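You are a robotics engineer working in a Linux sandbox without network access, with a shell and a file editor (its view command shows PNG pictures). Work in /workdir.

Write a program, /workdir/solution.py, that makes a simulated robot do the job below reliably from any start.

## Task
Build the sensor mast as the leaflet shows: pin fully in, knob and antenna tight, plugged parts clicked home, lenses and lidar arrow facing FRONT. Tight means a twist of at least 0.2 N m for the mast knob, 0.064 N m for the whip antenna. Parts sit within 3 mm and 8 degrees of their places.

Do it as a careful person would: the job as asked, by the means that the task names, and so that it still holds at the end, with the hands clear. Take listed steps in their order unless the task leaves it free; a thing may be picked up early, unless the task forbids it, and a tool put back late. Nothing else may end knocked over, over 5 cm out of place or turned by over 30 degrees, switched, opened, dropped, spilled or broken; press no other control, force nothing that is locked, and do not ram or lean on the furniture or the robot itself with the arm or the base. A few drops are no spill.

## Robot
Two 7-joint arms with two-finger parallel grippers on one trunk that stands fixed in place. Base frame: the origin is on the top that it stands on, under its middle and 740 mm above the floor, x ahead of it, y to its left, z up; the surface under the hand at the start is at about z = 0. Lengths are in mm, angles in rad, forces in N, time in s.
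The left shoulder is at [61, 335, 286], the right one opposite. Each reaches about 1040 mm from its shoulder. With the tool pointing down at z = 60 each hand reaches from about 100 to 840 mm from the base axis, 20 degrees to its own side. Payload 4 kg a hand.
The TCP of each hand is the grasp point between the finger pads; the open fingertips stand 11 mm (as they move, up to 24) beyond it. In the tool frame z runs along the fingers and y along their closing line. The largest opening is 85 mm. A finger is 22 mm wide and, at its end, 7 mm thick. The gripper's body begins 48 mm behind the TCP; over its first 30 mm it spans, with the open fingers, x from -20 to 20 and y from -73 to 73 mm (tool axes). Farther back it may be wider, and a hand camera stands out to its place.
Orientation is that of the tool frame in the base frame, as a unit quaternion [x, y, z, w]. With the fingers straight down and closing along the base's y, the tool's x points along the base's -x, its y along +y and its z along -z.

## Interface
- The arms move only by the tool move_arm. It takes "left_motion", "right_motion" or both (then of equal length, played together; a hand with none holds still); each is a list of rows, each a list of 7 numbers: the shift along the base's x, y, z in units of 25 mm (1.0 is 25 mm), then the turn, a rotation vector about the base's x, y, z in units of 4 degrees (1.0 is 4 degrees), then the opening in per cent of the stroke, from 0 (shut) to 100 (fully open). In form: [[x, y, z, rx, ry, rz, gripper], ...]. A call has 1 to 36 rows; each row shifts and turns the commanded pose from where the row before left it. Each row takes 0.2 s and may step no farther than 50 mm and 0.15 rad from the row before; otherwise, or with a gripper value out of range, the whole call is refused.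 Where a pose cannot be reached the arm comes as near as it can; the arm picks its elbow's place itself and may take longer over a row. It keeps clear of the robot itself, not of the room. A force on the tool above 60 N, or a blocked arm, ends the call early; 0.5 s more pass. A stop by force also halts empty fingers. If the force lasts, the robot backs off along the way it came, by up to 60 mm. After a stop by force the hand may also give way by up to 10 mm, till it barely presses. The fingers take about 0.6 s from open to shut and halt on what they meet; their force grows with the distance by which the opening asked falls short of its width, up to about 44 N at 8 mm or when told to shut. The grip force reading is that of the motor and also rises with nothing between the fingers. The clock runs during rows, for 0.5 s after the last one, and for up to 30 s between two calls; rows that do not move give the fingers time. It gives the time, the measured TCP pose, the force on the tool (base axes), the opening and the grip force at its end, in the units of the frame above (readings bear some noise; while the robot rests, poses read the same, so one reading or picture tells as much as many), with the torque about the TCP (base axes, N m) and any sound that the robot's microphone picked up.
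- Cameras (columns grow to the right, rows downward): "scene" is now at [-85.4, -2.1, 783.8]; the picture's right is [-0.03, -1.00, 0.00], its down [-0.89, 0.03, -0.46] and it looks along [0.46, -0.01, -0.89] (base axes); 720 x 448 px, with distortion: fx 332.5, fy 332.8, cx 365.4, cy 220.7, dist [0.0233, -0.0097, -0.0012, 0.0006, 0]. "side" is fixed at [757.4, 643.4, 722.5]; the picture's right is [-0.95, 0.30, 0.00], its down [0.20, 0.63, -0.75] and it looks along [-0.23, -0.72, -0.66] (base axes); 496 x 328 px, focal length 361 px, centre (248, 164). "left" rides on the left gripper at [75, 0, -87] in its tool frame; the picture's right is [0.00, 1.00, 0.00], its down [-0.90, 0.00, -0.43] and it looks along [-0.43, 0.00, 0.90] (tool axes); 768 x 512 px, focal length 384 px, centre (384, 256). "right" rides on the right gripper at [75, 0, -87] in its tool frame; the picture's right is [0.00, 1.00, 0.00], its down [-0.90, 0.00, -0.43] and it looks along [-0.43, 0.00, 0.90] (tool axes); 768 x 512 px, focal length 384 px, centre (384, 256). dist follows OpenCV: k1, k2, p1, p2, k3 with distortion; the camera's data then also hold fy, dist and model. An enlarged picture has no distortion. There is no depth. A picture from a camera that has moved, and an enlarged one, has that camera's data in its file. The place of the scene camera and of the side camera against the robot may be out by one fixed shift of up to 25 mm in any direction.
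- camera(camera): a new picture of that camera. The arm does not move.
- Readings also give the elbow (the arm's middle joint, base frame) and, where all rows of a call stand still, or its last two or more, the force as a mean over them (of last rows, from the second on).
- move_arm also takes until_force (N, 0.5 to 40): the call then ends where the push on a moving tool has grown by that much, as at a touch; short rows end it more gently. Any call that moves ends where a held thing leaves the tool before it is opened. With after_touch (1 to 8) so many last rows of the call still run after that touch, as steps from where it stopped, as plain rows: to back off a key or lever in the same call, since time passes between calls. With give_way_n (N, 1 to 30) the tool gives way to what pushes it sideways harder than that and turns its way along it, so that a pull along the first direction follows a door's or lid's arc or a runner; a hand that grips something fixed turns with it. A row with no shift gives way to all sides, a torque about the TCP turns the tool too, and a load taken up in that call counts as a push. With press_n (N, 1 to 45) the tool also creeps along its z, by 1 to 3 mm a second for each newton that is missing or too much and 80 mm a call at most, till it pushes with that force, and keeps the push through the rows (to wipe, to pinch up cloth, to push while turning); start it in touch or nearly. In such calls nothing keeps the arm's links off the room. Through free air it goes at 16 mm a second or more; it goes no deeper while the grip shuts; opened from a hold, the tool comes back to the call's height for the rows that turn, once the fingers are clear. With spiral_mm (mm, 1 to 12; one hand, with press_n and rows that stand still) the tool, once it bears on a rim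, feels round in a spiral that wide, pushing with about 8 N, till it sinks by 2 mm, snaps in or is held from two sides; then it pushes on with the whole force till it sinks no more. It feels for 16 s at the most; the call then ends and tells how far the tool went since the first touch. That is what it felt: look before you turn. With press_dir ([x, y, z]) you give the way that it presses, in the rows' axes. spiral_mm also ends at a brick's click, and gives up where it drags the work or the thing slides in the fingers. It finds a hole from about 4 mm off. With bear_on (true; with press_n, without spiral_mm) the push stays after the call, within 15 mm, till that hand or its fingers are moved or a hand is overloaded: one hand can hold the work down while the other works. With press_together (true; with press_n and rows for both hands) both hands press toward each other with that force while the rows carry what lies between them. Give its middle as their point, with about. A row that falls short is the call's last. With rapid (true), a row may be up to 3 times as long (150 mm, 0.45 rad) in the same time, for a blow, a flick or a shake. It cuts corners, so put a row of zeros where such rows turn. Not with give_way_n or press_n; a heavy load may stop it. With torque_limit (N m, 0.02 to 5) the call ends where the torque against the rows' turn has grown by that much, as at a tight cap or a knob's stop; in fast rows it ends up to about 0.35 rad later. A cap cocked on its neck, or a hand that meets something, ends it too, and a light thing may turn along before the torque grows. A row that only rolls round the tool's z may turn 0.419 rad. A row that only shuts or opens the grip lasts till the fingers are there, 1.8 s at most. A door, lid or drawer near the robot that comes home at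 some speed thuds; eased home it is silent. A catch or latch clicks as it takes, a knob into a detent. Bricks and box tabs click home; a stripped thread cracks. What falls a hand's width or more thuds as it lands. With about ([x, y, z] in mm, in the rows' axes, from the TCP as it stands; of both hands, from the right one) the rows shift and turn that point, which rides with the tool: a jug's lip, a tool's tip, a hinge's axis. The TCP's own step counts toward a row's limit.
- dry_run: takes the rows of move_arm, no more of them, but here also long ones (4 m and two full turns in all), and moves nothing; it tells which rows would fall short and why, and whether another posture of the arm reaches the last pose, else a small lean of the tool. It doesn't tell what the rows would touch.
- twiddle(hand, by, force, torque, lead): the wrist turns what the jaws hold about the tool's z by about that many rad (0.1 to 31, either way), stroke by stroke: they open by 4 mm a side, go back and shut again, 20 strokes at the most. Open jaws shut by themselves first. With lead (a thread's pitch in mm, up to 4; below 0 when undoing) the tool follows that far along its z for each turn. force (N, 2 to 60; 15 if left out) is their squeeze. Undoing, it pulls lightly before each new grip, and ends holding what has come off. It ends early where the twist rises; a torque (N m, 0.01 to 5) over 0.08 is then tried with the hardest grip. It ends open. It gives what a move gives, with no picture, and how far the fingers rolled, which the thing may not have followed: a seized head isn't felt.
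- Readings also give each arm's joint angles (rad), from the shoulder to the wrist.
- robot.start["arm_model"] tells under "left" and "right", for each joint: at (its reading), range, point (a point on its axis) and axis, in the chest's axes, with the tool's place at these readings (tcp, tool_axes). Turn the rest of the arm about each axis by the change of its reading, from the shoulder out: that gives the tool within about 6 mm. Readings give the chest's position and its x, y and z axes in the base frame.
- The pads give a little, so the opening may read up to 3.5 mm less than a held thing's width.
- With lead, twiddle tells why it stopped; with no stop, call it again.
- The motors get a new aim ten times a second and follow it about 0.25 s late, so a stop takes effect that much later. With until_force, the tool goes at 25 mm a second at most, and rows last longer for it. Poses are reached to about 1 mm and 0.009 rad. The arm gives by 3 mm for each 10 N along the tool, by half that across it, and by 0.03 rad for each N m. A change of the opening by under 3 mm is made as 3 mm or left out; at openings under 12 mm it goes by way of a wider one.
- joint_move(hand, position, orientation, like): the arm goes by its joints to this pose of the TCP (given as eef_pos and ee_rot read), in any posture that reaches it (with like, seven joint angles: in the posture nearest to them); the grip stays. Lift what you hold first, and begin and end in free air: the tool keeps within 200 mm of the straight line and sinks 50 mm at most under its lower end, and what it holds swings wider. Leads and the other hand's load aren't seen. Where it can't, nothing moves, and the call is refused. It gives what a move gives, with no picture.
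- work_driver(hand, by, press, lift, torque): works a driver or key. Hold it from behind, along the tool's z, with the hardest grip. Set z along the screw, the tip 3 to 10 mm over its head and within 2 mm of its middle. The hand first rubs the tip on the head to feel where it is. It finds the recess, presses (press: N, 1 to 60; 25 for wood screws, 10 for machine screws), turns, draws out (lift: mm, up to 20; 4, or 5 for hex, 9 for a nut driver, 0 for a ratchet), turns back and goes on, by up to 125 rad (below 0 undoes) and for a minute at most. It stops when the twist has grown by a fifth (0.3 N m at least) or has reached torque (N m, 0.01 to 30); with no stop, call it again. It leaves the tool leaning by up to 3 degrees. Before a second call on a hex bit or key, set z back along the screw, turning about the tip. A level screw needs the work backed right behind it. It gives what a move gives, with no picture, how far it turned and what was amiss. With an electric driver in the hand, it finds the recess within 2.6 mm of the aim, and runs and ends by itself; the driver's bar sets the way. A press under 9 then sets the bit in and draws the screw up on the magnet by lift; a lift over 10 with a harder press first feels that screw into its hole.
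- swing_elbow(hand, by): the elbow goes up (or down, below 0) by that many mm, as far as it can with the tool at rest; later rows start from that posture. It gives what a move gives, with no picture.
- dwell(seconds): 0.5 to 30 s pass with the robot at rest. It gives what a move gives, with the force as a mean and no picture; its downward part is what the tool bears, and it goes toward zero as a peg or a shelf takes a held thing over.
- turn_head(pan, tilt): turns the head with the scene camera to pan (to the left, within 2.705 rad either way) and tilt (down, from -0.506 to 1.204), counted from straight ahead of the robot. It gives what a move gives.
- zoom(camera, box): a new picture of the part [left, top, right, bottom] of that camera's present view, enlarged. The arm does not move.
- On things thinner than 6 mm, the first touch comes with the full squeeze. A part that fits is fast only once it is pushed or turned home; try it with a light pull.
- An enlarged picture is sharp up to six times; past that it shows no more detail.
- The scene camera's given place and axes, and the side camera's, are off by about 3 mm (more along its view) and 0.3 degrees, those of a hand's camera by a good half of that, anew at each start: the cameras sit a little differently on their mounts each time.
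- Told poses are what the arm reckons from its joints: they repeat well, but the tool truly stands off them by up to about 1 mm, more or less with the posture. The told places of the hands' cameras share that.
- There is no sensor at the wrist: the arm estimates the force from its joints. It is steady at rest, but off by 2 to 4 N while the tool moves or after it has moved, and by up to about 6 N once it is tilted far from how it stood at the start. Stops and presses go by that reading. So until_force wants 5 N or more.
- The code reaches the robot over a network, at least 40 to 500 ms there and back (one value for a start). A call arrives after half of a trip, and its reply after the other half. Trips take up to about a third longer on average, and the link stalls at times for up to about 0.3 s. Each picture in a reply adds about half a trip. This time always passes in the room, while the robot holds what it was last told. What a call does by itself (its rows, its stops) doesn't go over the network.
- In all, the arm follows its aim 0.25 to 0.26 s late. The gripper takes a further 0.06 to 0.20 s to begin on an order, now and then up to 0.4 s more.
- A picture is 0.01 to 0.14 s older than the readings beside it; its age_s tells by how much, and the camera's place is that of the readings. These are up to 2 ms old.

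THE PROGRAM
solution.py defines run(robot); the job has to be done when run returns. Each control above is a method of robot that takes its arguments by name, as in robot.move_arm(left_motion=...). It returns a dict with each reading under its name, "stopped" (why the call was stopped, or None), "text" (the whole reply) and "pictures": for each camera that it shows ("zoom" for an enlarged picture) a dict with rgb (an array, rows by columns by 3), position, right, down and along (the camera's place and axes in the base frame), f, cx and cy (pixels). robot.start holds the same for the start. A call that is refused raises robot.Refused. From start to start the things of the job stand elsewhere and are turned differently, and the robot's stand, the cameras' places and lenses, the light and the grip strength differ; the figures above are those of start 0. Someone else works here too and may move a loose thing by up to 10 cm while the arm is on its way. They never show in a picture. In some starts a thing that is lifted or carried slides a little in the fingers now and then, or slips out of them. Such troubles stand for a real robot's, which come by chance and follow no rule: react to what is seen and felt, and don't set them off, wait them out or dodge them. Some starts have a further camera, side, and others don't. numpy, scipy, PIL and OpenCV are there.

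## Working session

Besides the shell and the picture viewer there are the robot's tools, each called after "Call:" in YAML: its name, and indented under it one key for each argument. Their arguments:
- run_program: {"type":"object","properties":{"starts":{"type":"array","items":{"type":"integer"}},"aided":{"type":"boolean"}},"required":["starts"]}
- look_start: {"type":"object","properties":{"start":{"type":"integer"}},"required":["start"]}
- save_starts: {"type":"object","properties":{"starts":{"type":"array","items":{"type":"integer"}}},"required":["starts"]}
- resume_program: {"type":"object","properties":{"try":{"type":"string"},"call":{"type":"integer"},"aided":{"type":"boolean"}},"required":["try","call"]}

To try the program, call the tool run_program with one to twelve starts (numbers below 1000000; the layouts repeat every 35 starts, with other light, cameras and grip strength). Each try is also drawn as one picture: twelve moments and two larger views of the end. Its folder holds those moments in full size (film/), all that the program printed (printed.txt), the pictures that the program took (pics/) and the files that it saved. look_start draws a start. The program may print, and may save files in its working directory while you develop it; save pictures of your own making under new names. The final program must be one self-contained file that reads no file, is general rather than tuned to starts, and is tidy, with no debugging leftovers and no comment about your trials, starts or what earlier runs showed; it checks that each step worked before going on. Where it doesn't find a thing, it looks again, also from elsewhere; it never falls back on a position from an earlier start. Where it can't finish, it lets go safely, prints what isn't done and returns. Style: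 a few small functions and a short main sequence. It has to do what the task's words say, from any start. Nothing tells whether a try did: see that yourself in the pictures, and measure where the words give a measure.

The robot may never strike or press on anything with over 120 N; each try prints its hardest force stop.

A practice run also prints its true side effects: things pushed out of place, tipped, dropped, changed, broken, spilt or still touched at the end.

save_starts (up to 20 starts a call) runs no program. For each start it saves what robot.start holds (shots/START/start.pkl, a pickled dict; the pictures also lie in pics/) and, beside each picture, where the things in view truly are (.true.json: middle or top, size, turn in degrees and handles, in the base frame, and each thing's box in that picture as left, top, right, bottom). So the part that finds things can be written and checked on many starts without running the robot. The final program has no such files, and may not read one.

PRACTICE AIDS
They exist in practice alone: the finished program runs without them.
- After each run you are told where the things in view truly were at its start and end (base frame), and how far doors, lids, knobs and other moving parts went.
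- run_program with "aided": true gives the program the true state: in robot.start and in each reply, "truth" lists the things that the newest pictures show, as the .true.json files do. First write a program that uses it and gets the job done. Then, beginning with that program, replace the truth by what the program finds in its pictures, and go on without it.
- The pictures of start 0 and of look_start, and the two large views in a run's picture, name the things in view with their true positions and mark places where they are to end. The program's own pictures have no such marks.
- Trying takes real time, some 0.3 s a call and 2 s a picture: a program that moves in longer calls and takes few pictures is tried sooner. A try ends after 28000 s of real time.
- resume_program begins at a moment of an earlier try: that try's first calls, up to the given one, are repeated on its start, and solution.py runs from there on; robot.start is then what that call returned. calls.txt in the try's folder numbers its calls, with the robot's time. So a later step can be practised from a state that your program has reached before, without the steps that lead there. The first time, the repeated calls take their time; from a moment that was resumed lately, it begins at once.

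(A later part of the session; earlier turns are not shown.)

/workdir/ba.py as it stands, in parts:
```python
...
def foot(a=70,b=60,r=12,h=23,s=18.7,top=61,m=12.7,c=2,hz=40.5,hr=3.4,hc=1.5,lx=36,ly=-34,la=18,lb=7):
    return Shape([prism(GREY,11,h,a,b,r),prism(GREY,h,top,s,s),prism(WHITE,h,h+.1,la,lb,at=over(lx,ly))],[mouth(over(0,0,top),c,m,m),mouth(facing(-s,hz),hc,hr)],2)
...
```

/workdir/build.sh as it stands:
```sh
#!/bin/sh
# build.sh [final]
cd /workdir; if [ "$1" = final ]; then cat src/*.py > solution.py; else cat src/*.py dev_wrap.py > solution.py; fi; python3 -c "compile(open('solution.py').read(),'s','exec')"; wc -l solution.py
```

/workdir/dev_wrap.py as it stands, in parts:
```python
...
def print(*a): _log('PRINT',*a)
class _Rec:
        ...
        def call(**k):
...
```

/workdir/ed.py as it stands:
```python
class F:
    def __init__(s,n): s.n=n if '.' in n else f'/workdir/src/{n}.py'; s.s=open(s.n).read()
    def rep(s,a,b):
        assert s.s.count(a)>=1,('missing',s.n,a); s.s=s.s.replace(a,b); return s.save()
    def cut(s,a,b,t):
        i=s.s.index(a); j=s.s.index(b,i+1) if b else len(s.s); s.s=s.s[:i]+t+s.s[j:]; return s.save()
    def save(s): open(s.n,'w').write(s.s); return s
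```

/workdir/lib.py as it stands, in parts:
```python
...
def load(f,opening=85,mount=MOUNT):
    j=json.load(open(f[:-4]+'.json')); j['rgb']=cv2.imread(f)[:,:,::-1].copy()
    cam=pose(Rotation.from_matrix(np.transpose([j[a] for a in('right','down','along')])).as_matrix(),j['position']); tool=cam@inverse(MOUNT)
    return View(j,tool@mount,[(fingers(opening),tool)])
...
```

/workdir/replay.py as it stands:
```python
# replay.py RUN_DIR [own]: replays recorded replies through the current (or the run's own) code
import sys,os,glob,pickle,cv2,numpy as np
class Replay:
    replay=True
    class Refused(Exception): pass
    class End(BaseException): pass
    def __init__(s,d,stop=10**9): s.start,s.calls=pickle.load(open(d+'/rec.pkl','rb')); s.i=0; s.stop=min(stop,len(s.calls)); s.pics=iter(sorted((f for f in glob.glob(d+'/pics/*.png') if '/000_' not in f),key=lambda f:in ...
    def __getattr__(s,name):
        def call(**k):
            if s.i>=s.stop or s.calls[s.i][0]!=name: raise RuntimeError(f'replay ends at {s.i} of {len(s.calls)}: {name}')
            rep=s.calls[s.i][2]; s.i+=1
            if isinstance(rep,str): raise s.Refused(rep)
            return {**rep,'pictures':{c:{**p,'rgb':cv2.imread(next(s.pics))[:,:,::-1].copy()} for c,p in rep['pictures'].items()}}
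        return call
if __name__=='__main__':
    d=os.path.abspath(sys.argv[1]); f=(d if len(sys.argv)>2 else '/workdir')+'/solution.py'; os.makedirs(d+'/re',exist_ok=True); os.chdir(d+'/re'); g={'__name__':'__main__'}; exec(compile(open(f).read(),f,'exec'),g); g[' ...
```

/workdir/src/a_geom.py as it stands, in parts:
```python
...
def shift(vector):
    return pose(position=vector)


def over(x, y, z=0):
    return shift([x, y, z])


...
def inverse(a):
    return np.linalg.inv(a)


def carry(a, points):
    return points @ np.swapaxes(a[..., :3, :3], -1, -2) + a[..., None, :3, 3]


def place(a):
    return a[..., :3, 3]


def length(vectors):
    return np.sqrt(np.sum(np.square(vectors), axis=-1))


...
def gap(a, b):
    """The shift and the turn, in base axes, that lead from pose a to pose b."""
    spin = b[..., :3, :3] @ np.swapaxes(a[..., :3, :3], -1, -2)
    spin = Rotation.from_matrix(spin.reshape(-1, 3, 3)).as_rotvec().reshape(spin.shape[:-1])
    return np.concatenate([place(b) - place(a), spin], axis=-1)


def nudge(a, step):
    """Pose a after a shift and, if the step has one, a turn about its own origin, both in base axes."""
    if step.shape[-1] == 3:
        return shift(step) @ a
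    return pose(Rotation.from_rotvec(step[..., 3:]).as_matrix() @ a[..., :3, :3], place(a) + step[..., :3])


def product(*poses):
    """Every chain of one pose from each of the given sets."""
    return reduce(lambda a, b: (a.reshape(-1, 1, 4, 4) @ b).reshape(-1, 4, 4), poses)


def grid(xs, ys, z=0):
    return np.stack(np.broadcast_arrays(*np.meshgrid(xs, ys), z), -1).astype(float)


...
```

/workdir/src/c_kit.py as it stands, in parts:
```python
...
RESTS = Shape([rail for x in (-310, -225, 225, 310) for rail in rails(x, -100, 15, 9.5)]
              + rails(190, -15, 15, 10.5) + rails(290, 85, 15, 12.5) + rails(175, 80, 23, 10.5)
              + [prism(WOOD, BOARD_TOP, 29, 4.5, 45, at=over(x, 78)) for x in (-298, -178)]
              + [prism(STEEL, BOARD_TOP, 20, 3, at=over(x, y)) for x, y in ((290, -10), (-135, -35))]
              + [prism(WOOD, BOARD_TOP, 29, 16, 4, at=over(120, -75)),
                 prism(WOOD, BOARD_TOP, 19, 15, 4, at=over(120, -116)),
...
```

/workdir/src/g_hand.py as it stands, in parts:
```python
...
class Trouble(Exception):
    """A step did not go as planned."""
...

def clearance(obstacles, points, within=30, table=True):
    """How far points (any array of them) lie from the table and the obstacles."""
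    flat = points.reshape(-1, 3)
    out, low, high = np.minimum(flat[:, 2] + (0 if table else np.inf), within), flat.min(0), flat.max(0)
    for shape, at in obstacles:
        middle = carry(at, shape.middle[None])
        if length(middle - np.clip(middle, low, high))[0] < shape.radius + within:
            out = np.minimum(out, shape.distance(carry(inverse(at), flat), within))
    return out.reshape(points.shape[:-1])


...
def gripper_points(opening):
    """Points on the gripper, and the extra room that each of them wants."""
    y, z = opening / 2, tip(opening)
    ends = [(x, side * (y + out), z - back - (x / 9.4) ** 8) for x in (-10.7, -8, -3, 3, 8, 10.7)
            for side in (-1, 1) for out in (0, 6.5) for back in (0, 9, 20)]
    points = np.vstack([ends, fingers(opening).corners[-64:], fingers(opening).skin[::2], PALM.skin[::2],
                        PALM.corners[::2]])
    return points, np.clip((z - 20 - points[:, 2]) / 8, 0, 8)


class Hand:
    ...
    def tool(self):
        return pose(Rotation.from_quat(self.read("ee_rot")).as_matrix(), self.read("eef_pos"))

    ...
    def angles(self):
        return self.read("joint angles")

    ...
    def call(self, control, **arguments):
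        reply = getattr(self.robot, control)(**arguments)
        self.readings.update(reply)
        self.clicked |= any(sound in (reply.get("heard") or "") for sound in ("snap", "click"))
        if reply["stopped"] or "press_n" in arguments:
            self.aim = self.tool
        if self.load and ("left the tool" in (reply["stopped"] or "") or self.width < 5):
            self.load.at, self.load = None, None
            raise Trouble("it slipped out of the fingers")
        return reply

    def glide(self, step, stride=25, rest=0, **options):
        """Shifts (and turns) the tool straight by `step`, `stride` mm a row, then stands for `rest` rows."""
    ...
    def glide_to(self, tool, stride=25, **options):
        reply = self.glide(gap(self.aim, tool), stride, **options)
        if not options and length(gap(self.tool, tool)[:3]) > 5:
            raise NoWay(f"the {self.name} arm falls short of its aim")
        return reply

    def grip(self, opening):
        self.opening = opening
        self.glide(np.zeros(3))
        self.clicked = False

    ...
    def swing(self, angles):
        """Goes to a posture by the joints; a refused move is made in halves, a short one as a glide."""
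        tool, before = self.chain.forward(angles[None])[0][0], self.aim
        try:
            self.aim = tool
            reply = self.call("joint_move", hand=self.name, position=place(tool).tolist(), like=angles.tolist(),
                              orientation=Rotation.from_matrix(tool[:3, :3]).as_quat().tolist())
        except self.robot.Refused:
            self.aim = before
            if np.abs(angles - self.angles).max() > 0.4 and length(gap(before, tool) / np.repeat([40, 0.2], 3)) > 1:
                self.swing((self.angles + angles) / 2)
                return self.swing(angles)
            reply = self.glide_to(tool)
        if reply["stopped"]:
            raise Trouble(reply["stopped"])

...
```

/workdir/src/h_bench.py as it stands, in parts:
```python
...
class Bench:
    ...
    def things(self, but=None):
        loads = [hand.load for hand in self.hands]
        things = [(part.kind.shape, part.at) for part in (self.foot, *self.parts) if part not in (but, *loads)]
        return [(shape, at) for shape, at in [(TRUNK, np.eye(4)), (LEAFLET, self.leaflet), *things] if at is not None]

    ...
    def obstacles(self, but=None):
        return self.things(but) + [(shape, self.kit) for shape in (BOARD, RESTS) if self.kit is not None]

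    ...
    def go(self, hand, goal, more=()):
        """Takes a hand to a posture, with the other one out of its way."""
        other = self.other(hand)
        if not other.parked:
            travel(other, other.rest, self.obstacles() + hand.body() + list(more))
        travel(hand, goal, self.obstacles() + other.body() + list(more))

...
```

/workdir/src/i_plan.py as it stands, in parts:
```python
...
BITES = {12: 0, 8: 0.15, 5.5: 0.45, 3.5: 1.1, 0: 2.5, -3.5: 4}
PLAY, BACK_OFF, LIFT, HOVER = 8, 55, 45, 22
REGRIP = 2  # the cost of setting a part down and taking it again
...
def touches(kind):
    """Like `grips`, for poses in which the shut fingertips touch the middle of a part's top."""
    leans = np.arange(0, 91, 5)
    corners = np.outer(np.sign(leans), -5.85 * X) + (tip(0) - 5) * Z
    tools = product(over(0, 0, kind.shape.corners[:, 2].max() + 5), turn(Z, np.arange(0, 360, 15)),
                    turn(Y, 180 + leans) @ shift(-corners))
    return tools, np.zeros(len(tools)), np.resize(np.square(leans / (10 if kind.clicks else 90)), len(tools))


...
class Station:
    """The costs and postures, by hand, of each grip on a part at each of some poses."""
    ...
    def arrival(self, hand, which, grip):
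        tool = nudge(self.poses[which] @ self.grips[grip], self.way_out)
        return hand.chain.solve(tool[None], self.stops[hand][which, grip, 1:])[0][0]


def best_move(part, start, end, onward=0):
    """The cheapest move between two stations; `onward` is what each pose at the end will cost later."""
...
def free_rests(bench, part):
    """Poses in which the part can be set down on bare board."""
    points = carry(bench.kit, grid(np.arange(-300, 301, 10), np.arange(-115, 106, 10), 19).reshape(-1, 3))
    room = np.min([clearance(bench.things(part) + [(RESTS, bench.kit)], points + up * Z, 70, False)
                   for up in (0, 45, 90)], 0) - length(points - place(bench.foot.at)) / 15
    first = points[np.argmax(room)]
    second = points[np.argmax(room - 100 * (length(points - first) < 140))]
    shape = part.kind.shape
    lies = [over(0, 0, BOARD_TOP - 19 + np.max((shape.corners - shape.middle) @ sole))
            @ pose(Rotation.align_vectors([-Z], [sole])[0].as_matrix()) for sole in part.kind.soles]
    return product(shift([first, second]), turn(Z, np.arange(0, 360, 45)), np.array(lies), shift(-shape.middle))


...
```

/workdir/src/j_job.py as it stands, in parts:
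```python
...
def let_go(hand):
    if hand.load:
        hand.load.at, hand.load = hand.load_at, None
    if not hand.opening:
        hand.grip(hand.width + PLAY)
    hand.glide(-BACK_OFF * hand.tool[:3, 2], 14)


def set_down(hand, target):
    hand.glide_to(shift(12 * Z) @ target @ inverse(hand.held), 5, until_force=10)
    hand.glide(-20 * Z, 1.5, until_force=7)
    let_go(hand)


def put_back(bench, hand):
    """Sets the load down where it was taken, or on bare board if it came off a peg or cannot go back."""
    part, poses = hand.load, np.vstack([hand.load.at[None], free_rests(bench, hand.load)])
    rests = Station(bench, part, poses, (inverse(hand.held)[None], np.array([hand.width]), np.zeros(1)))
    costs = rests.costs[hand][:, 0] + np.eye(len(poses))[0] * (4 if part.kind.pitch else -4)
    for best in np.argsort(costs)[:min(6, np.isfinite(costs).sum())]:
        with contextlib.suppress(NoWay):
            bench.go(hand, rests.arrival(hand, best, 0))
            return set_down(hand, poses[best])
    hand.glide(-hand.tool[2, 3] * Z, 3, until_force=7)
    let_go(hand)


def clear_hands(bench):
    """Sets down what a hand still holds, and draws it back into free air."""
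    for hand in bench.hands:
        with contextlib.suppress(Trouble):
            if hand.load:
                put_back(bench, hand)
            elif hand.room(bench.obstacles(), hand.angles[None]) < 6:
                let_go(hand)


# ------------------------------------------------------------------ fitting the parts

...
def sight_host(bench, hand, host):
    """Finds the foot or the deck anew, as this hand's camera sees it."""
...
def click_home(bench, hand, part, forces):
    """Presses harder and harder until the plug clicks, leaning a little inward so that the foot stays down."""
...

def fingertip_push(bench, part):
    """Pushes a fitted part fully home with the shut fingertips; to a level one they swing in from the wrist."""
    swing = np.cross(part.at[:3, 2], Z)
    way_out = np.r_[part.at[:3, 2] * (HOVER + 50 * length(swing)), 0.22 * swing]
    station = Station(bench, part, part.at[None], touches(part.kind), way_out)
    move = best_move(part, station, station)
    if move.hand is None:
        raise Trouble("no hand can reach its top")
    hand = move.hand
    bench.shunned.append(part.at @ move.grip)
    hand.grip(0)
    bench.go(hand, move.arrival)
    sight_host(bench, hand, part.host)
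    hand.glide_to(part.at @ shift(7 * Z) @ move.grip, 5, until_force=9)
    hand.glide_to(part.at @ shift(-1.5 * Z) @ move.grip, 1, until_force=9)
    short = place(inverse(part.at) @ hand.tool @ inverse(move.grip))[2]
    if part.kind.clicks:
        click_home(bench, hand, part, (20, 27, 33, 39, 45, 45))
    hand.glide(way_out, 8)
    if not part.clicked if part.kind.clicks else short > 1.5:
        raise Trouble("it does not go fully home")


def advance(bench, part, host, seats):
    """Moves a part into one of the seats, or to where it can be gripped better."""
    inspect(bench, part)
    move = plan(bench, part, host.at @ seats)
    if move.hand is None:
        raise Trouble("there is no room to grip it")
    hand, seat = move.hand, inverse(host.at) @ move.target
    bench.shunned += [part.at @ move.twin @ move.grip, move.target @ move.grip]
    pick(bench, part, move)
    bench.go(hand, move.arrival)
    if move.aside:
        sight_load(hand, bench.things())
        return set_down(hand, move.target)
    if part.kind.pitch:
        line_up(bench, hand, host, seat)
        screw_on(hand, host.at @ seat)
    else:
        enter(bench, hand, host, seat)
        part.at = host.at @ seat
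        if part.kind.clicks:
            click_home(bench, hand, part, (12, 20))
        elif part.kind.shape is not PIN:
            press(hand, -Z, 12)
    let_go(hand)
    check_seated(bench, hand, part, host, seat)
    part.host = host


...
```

```bash
cd /workdir; python3 - <<'E'
from ed import F
g=F('g_hand')
g.rep('''    ends = [(x, side * (y + out), z - back - (x / 9.4) ** 8) for x in (-10.7, -8, -3, 3, 8, 10.7)
            for side in (-1, 1) for out in (0, 6.5) for back in (0, 9, 20)]
''','''    lines = [(3, (0, 6.5), [0]), (8, (0, 6.5), [0.3]), (10.7, (0, 6.5), range(3, 35, 5)), (8, [13.5], range(8, 35, 6))]
    ends = [(a * x, b * (y + out), z - back) for x, outs, backs in lines
            for a, b, out, back in itertools.product((-1, 1), (-1, 1), outs, backs)]
''')
g.rep('''def clearance(''','''class Refusal(Trouble):
    """The robot refused a call."""


def clearance(''')
g.rep('''        reply = getattr(self.robot, control)(**arguments)
        self.readings.update(reply)
''','''        try:
            reply, width = getattr(self.robot, control)(**arguments), self.width
        except self.robot.Refused as refusal:
            raise Refusal(str(refusal)) from None
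        self.readings.update(reply)
''')
g.rep('''            raise Trouble("it slipped out of the fingers")
''','''            raise Trouble("it slipped out of the fingers")
        if self.load and abs(self.width - width) > 3:
            raise Trouble("it slid in the fingers")
''')
g.rep("        except self.robot.Refused:\n            self.aim = before","        except Refusal:\n            self.aim = before")
g.rep('or self.width < 5):','or self.width < 3):')
p=F('i_plan')
p.rep("leans = np.arange(0, 91, 5)","leans = np.arange(0, 91, 2.5)")
p.rep('''    points = carry(bench.kit, grid(np.arange(-300, 301, 10), np.arange(-115, 106, 10), 19).reshape(-1, 3))
    room = np.min([clearance(bench.things(part) + [(RESTS, bench.kit)], points + up * Z, 70, False)
                   for up in (0, 45, 90)], 0) - length(points - place(bench.foot.at)) / 15
''','''    points = carry(bench.kit, grid(np.arange(-300, 301, 10), np.arange(-105, 106, 10), 19).reshape(-1, 3))
    room = np.min([clearance(bench.things(part) + [(RESTS, bench.kit)], points + up * Z, 70, False)
                   for up in (0, 45, 90)], 0) - length(points - place(bench.kit @ over(0, 60))) / 15
''')
j=F('j_job')
j.cut('def set_down(','def clear_hands(','''def set_down(hand, target):
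    """Lowers the load until it touches, however low it hangs, and lets go."""
    if not hand.glide_to(shift(12 * Z) @ target @ inverse(hand.held), 3, until_force=9)["stopped"]:
        hand.glide(-20 * Z, 1.5, until_force=7)
    let_go(hand)


def put_back(bench, hand):
    """Sets a load that may have slid down on bare board, or else where it was taken."""
    part, held = hand.load, hand.held
    poses, hold = np.vstack([part.at[None], free_rests(bench, part)]), (inverse(held)[None], np.r_[hand.width], np.r_[0])
    rests = Station(bench, part, poses, hold, (LIFT + SAG) * Z)
    swing = length(gap(hand.load_at, poses)[:, 3:5])
    costs = rests.costs[hand][:, 0] + swing + 5 * (np.arange(len(poses)) == 0)
    hand.glide(SAG * Z, 5, until_force=15)
    hand.held = inverse(hand.tool) @ shift(-SAG * Z) @ hand.load_at
    for best in np.argsort(costs)[:min(6, np.isfinite(costs).sum())]:
        with contextlib.suppress(NoWay):
            bench.go(hand, rests.arrival(hand, best, 0))
            hand.held = held
            return set_down(hand, poses[best])
    hand.glide(-hand.tool[2, 3] * Z, 3, until_force=7)
    let_go(hand)


''')
j.cut('def clear_hands(','# ------------------------------------------------------------------ fitting','''def clear_hands(bench):
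    """Sets down what a hand still holds, and draws it back into free air."""
    for hand in bench.hands * 3:
        with contextlib.suppress(Trouble):
            if hand.load:
                put_back(bench, hand)
            elif hand.room(bench.obstacles(), hand.angles[None]) < 6:
                let_go(hand)


''')
p.rep("PLAY, BACK_OFF, LIFT, HOVER = 8, 55, 45, 22","PLAY, BACK_OFF, LIFT, HOVER, SAG = 8, 55, 45, 22, 35")
j.cut('def fingertip_push(','def advance(','''def fingertip_push(bench, part):
    """Pushes a fitted part fully home with the shut fingertips; to a level one they swing in from the wrist."""
    swing = np.cross(part.at[:3, 2], Z)
    way_out = np.r_[part.at[:3, 2] * (HOVER + 40 * length(swing)), 0.22 * swing]
    station = Station(bench, part, part.at[None] @ shift(3 * length(swing) * Z), touches(part.kind), way_out)
    move = best_move(part, station, station)
    if move.hand is None:
        raise Trouble("no hand can reach its top")
    hand = move.hand
    bench.shunned.append(part.at @ move.grip)
    hand.grip(0)
    bench.go(hand, move.arrival)
    if part.kind.clicks:
        sight_host(bench, hand, part.host)
    hand.glide_to(part.at @ shift(9 * Z) @ move.grip, 5, until_force=9)
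    hand.glide_to(part.at @ shift(-4 * Z) @ move.grip, 1, until_force=8)
    short = place(inverse(part.at) @ hand.tool @ inverse(move.grip))[2]
    if part.kind.clicks:
        click_home(bench, hand, part, (20, 27, 33, 39, 45, 45))
    hand.glide_to(nudge(part.at @ move.grip, way_out), 8)
    if not part.clicked if part.kind.clicks else short > 4:
        raise Trouble("it does not go fully home")


''')
E
sed -n '/#44[01] /p' runs/016_start2/log.txt | cut -c1-200; grep -n -A4 "snap" runs/016_start11/log.txt | cut -c1-190 | head -30
```

```text
  #440 t1109 r move_ [0.0 0.0 0.0] {'press_n': 27, 'press_dir': '[-0.1 0.0 -1.0]', 'give_way_n': 2} p [571.5 -44.9 168.3] F [4 -4 26] w 0.0  {'M': [2.58, -4.13, 25.53], 'heard': 'snap'}
  #441 t1110 r move_ [-0.3 -0.1 22.7]  p [564.8 -45.1 171.8] F [2 -0 0] w 0.0  
236:  #231 t664 r move_ [0.0 0.0 0.0] {'press_n': 27, 'press_dir': '[0.0 -0.1 -1.0]', 'give_way_n': 2} p [561.5 -144.5 175.1] F [-2 2 27] w 0.0  {'M': [-3.09, 0.71, 25.69], 'heard': 'snap'}
237-  #232 t665 r move_ [-0.6 0.6 23.7]  p [558.1 -146.6 180.8] F [1 1 -0] w 0.0  
238-  #233 t669 r joint   p [380.2 -570.9 430.3] F [1 0 -1] w 0.0  
239-  #234 t672 l joint   p [487.7 164.3 144.1] F [-0 -0 -0] w 30.4  
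240-  #236 t676 l joint   p [456.6 231.8 138.1] F [-1 -2 0] w 30.4  
--
276:  #269 t736 r move_ [0.0 0.0 0.0] {'press_n': 27, 'press_dir': '[0.0 0.1 -1.0]', 'give_way_n': 2} p [548.7 -276.7 152.0] F [-2 -4 26] w 0.0  {'M': [-1.93, -3.96, 25.75], 'heard': 'snap'}
277-  #270 t738 r move_ [-0.5 0.3 23.3]  p [544.4 -275.1 160.3] F [1 2 -0] w 0.0  
278-  #271 t740 r joint   p [379.6 -570.4 430.7] F [1 0 -0] w 0.0  
279-  #272 t743 l joint   p [584.4 219.3 135.3] F [0 -1 1] w 50.9  
280-  #274 t746 l joint   p [541.6 122.4 134.1] F [-0 -0 1] w 50.9  
--
300:  #291 t781 l move_ [0.0 0.0 0.0] {'press_n': 20, 'press_dir': '[-0.0 -0.0 -1.0]', 'give_way_n': 2} p [627.5 -135.9 137.2] F [1 0 19] w 25.2  {'M': [0.83, 1.04, 17.89], 'heard': 'snap'}
301-  #292 t782 l move_ [0.0 0.0 0.0]  p [627.3 -135.9 136.9] F [1 -2 3] w 33.6  {'M': [0.58, -2.11, 3.55]}
302-  #293 t784 l move_ [-0.6 50.8 21.1]  p [623.5 -85.1 144.7] F [-0 -3 3] w 33.6  
303-   fit106 sight_host deck m0.67 n311 d [-0.1 -0.6 0.5] [0.1 -0.2 -0.1] mid [579.6 -201.2 110.6] tilt [1]
304-   fit107 check_seated lamp m0.86 n1 d [-0.0 -0.0 1.0] [0.0 0.0 0.2] mid [625.1 -161.5 126.0] tilt [1]
--
359:  #348 t892 r move_ [0.0 0.0 0.0] {'press_n': 27, 'press_dir': '[-0.0 0.0 -1.0]', 'give_way_n': 2} p [625.0 -242.2 163.8] F [1 -2 28] w 0.0  {'M': [0.44, -1.99, 25.86], 'heard': 'snap'}
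360-  #349 t894 r move_ [-0.6 0.1 23.3]  p [618.2 -240.4 168.2] F [0 0 0] w 0.0  
361-  #350 t895 r joint   p [658.8 -387.8 168.0] F [1 2 -0] w 0.0  
362-  #351 t897 r joint   p [699.8 -533.9 139.6] F [1 0 0] w 0.0  
363-  #353 t899 r joint   p [686.7 -626.8 146.0] F [-0 -1 -2] w 0.0  
--
393:  #381 t945 r move_ [0.0 0.0 0.0] {'press_n': 27, 'press_dir': '[-0.0 -0.1 -1.0]', 'give_way_n': 2} p [623.1 -115.3 167.8] F [2 3 26] w 0.0  {'M': [0.63, 3.49, 25.39], 'heard': 'snap'}
394-  #382 t946 r move_ [-0.4 0.0 22.8]  p [618.8 -119.1 170.3] F [1 3 2] w 0.0  
395-  #383 t948 r joint   p [657.7 -55.7 208.7] F [1 1 -0] w 0.0  
396-  #384 t949 r joint   p [697.4 6.1 167.5] F [1 -1 -1] w 0.0  
397-  #386 t952 r joint   p [714.7 -81.5 151.0] F [0 -2 -1] w 0.0  
--
```

```bash
cd /workdir; python3 - <<'E'
import pickle,numpy as np
from scipy.spatial.transform import Rotation as R
st,calls=pickle.load(open('/workdir/runs/016_start11/rec.pkl','rb'))
print([l for l in calls[290][2]['text'].split('\n') if not l.startswith(('left_','right_','chest','truth'))][:6])
for a,b,h in((287,294,'left'),(344,350,'right')):
  q0=R.from_quat(calls[a-1][2][h+'_ee_rot'])
  for i in range(a,b):
    n,k,r=calls[i-1]
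    if h+'_eef_pos' in r: print(i,n,np.sum(k.get(h+'_motion',[[0]*7]),0)[:3].round(2)*25,{x:y for x,y in k.items() if 'motion' not in x and 'dir' not in x},r[h+'_eef_pos'],r[h+'_ft_force'],r[h+'_ft_torque'],np.degrees((R.from_quat(r[h+'_ee_rot'])*q0.inv()).as_rotvec()).round(1))
E
grep -n -A3 "press_n': 12, 'press_dir': '\[-0.0 -0.0 -1.0\]'}" runs/016_start11/log.txt | cut -c1-170 | head -20; cat exp_base.py
```

```text
['time: 781.0', "left joints allow a turn about the tool's z of: [0.698, -5.236]", 'head pan, tilt: [-0.147, 0.93]', 'heard: snap']
43:  #45 t81 r move_ [0.0 0.0 0.0] {'press_n': 12, 'press_dir': '[-0.0 -0.0 -1.0]'} p [592.8 -200.5 107.7] F [-3 -2 10] w 24.8  {'M': [-3.34, -1.7, 9.74]}
44-  #46 t83 r move_ [0.0 0.0 0.0]  p [592.7 -200.6 107.7] F [1 -1 -0] w 33.1  {'M': [0.77, -0.76, -0.32]}
45-  #47 t84 r move_ [-8.8 -0.2 54.3]  p [584.3 -200.7 156.5] F [-1 -1 -1] w 33.1  
46-   fit20 sight_host foot m0.81 n459 d [0.0 0.3 0.3] [0.0 -0.1 0.1] mid [593.7 -200.1 35.8] tilt [0]
--
102:  #102 t170 r move_ [0.0 0.0 0.0] {'press_n': 12, 'press_dir': '[-0.0 -0.0 -1.0]'} p [591.3 -198.2 139.2] F [-3 -2 10] w 31.9  {'M': [-2.53, -1.77, 9.29]}
103-  #103 t172 r move_ [0.0 0.0 0.0]  p [591.1 -198.3 139.4] F [0 -1 -0] w 40.4  {'M': [0.26, -1.27, -0.56]}
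104-  #104 t173 r move_ [-8.2 4.9 54.2]  p [582.8 -193.1 186.2] F [1 -0 -1] w 40.4  
105-   fit43 check_seated deck m0.79 n1 d [0.3 0.2 0.3] [-1.4 -0.1 -0.1] mid [579.8 -200.1 109.8] tilt [1]
--
195:  #191 t588 r move_ [0.0 0.0 0.0] {'press_n': 12, 'press_dir': '[-0.0 -0.0 -1.0]'} p [548.1 -198.5 142.0] F [-2 -1 12] w 47.5  {'M': [-2.39, -0.36, 10.68]}
196-  #192 t589 r move_ [0.0 0.0 0.0]  p [548.1 -198.5 142.1] F [1 0 1] w 55.6  {'M': [1.08, 0.46, 0.69]}
197-  #193 t591 r move_ [0.0 0.1 55.0]  p [547.6 -199.1 191.1] F [0 1 0] w 55.6  
198-   fit75 sight_host deck m0.74 n325 d [-1.9 0.2 -0.1] [0.2 -0.6 0.9] mid [578.6 -199.8 109.3] tilt [1]
import numpy as np
from scipy.spatial.transform import Rotation as R
def show(r,h,names,tag=''):
    o=[f"{t['name'].split()[-1]}{[int(x) for x in t['centre']]}y{t['yaw']:.0f}t{t['tilt']:.0f}" for t in r.get('truth') or [] if any(n in t['name'] for n in names) and (t['centre'][2]>100 or 'foot' in t['name'])]
    print(tag,'t%.0f'%r['time'],np.round(r[h+'_eef_pos'],1),np.round(r.get(h+'_mean force',r[h+'_ft_force']),1),np.round(r[h+'_ft_torque'],2),np.round(R.from_quat(r[h+'_ee_rot']).as_matrix()[:2,2],3),r.get('heard') or '',(r['stopped'] or '')[:70],*o); return rTraceback (most recent call last):
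  File "<stdin>", line 6, in <module>
KeyError: 'left_ee_rot'
```

```bash
cd /workdir; cat > t12.py <<'E'
import pickle,numpy as np,glob,sys
for d in sorted(glob.glob('runs/'+sys.argv[1])):
  st,calls=pickle.load(open(d+'/rec.pkl','rb')); F=[]
  for i,(n,k,r) in enumerate(calls,1):
    if n!='move_arm' or isinstance(r,str): continue
    h='left' if 'left_motion' in k else 'right'; s=np.sum(k[h+'_motion'],0)[:3]*25; p=np.array(r[h+'_eef_pos'])
    if 'press_n' in k: F.append(k['press_n'])
    elif F and np.abs(s).max()>0: print(d[5:],i,F,'give' if 'give_way_n' in kk else '','w',r[h+'_grip_width'],'offset',(p-s-last).round(1),'F',r[h+'_ft_force']); F=[]
    if 'press_n' in k: kk=k
    last=p
E
python3 t12.py '016_*'
```

```text
016_start11 47 [12]  w 33.1 offset [ 0.4  0.1 -5.5] F [-0.9, -1.4, -0.6]
016_start11 104 [12]  w 40.4 offset [-0.1  0.3 -7.4] F [1.3, -0.4, -1.2]
016_start11 193 [12]  w 55.6 offset [-0.5 -0.7 -6. ] F [0.1, 1.4, 0.0]
016_start11 221 [12, 20] give w 30.4 offset [ -1.4   0.8 -15.8] F [-1.6, -3.0, 2.8]
016_start11 232 [20, 27] give w 0.0 offset [ -2.8  -2.7 -18. ] F [0.9, 0.6, -0.5]
016_start11 255 [12, 20] give w 50.9 offset [  0.1   4.3 -19.3] F [0.1, -1.7, 1.1]
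016_start11 270 [20, 27] give w 0.0 offset [ -3.8   1.3 -15. ] F [1.0, 1.7, -0.2]
016_start11 293 [12, 20] give w 33.6 offset [ -3.2   0.  -13.3] F [-0.3, -3.4, 2.7]
016_start11 339 [12, 20] give w 32.9 offset [ -2.6   0.8 -14.5] F [0.9, 1.0, 0.1]
016_start11 349 [20, 27] give w 0.0 offset [ -6.2   1.7 -18.9] F [0.2, 0.5, 0.4]
016_start11 372 [12, 20] give w 46.8 offset [ -2.   -2.5 -16. ] F [0.7, -0.7, 0.0]
016_start11 382 [20, 27] give w 0.0 offset [ -3.9  -3.8 -20.3] F [1.3, 2.7, 1.9]
016_start11 424 [12, 20] give w 43.6 offset [ -2.2   1.  -13.4] F [0.6, -1.7, -0.8]
016_start11 437 [20, 27, 33] give w 0.0 offset [ -5.    1.9 -20. ] F [2.4, -1.9, 4.6]
016_start2 42 [12]  w 33.2 offset [ 0.4  0.3 -5.6] F [-1.9, 0.7, -1.7]
016_start2 91 [12]  w 40.5 offset [-0.  -0.3 -6.2] F [0.0, -1.5, -1.3]
016_start2 167 [12]  w 55.3 offset [ 0.1  1.  -5.7] F [0.6, -1.5, -0.2]
016_start2 214 [12, 20] give w 29.3 offset [-0.   1.9 -8.8] F [-0.5, -1.7, -0.9]
016_start2 243 [12, 20] give w 49.6 offset [ -1.8   3.5 -15.7] F [-1.0, -1.6, -0.1]
016_start2 253 [20, 27] give w 0.0 offset [ -3.1   4.6 -20.3] F [-0.2, -2.7, 1.2]
016_start2 276 [12, 20] give w 33.6 offset [ -0.9  -3.2 -12.5] F [1.5, -3.4, -0.1]
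016_start2 362 [12] give w 32.9 offset [-1.7 -0.4 -7.5] F [-0.2, 0.5, 0.7]
016_start2 389 [12, 20] give w 47.7 offset [-2.7  0.4 -9.7] F [0.2, -0.5, -0.4]
016_start2 431 [12, 20] give w 47.7 offset [ -3.    0.6 -16.9] F [0.7, -2.7, -2.9]
016_start2 441 [20, 27] give w 0.0 offset [ -6.4  -0.1 -19.2] F [2.5, -0.5, 0.1]
```

```bash
cd /workdir; python3 - <<'E'
from ed import F
g=F('g_hand')
g.rep('''        if reply["stopped"] or "press_n" in arguments:
            self.aim = self.tool
''','''        if "press_n" in arguments:
            self.aim = shift(PRESS_DEPTH * arguments["press_n"] * np.array(arguments["press_dir"])) @ self.tool
        elif reply["stopped"]:
            self.aim = self.tool
''')
g.rep('''    def grip(self, opening):''','''    def withdraw(self, step, stride):
        """Shifts the tool out of touch by `step`, counted from where it truly is."""
        if length(gap(self.aim, self.tool)[:3]) > 3:
            self.glide(gap(self.aim, self.tool)[:3], 45)
        self.glide(step, stride)
        self.aim = self.tool

    def grip(self, opening):''')
g.rep('''class Trouble(Exception):''','''PRESS_DEPTH = 0.7  # mm for each N by which a press leaves the commanded pose beyond the tool


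class Trouble(Exception):''')
j=F('j_job')
j.rep("    hand.glide(-BACK_OFF * hand.tool[:3, 2], 14)","    hand.withdraw(-BACK_OFF * hand.tool[:3, 2], 14)")
j.rep("    hand.glide_to(nudge(part.at @ move.grip, way_out), 8)","    hand.withdraw(way_out, 8)")
j.rep('''        if abs(place(inverse(home) @ hand.load_at)[2] + 1) < 4.5:
            return
        hand.glide_to(home @ shift((part.kind.depth + HOVER) * Z) @ inverse(hand.held), 8)
''','''        short = place(inverse(home) @ hand.load_at)[2]
        if abs(short + 1) < 4.5:
            return
        hand.withdraw((part.kind.depth + HOVER - short) * home[:3, 2], 8)
''')
E
./build.sh; cat t5.py; OMP_NUM_THREADS=1 python3 replay.py runs/016_start13; tail -12 runs/016_start13/re/log.txt | cut -c1-200
```

```text
1711 solution.py
# offline planner smoke test with truth poses
from lib import *
class R: pass
def bench_of(s):
    r=R(); r.start=pickle.load(open(f'shots/{s}/start.pkl','rb')); b=Bench(r); T=truth_of(s); get=lambda n:[t for t in T if t['name']==n][0]
    b.kit=over(*get('mast foot')['centre'][:2])@turn(Z,get('mast foot')['yaw']); b.leaflet=over(*get('mast leaflet')['centre'][:2])@turn(Z,get('mast leaflet')['yaw']); b.foot.at=b.kit
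    rng=np.random.default_rng(s)
    for t in T:
        if t['name'] in NAMES:
            p=[p for p in b.loose(NAMES[t['name']]) if p.at is None][0]; L=p.kind.shape.lies; e=abs(np.degrees(np.arccos(np.clip(L[:,2,2],-1,1)))-t['tilt'])+abs(place(L@shift(p.kind.shape.middle))[:,2]-t['centre'][2]+t['foot_top_z'][0])+rng.random(len(L))*.5
            Rm=turn(X,90) if p.kind.name=='pin' else np.eye(4) if t['tilt']<8 else turn(Z,rng.random()*360)@pose(L[np.argmin(e)][:3,:3])
            p.at=shift(t['centre'])@turn(Z,t['yaw'])@Rm@shift(-p.kind.shape.middle)
    return b
tl=lambda T:round(np.arccos(np.clip(-T[2,2],-1,1))/DEG)
if __name__=='__main__':
  for s in eval(sys.argv[1]):
    b=bench_of(s); steps=list(STEPS); out=[]; t0=time.time(); n=0
    while steps:
        name,host,_=steps[0]; H=b.part(host); seats=H.at@np.array([x for o,_,x in steps if o==name]); p=b.loose(name)[0]
        if p.at is None: out.append(name+'?'); p.at=seats[0]; p.host=H; steps.pop(0); continue
        m=plan(b,p,seats); n+=1
        if m.hand is None or n>4: out.append(f'{name} FAIL {place(inverse(b.kit)@shift(p.middle)).round()}'); m.target=seats[0]; m.aside=False
        elif m.cost>5.5 or m.aside: out.append(f'{name[:4]}{"*"*m.aside}{m.cost:.0f}')
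        p.at=m.target
        if not m.aside:
            p.host=H; n=0; steps.pop(np.argmin(length(place(seats)-place(p.at))))
            for q in [p]*p.kind.clicks+[b.part('pin')]*(not steps):
                st=Station(b,q,q.at[None],touches(q.kind),np.r_[q.at[:3,2]*(72 if q is not p else 22),.22*np.cross(q.at[:3,2],Z)]); m=best_move(q,st,st)
                if m.cost>3 or q is not p: out.append(f'push {q.kind.name} {m.cost:.1f} {m.hand and tl(q.at@m.grip)}')
    print(s,', '.join(out),f'{time.time()-t0:.0f}s',flush=True)
    return self.call("move_arm", **{f"{self.name}_motion": rows}, **options)
           ~~~~~~~~~^^^^^^^^^^^^^^^^^^^^^^^^^^^^^^^^^^^^^^^^^^^^^^^^^^^^^^^^
  File "/workdir/solution.py", line 849, in call
    reply, width = getattr(self.robot, control)(**arguments), self.width
                   ~~~~~~~~~~~~~~~~~~~~~~~~~~~~^^^^^^^^^^^^^
  File "/workdir/solution.py", line 1662, in call
    try: rep=getattr(s.r,name)(**k)
             ~~~~~~~~~~~~~~~~~^^^^^
  File "/workdir/replay.py", line 10, in call
    if s.i>=s.stop or s.calls[s.i][0]!=name: raise RuntimeError(f'replay ends at {s.i} of {len(s.calls)}: {name}')
                                             ^^^^^^^^^^^^^^^^^^^^^^^^^^^^^^^^^^^^^^^^^^^^^^^^^^^^^^^^^^^^^^^^^^^^^
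```

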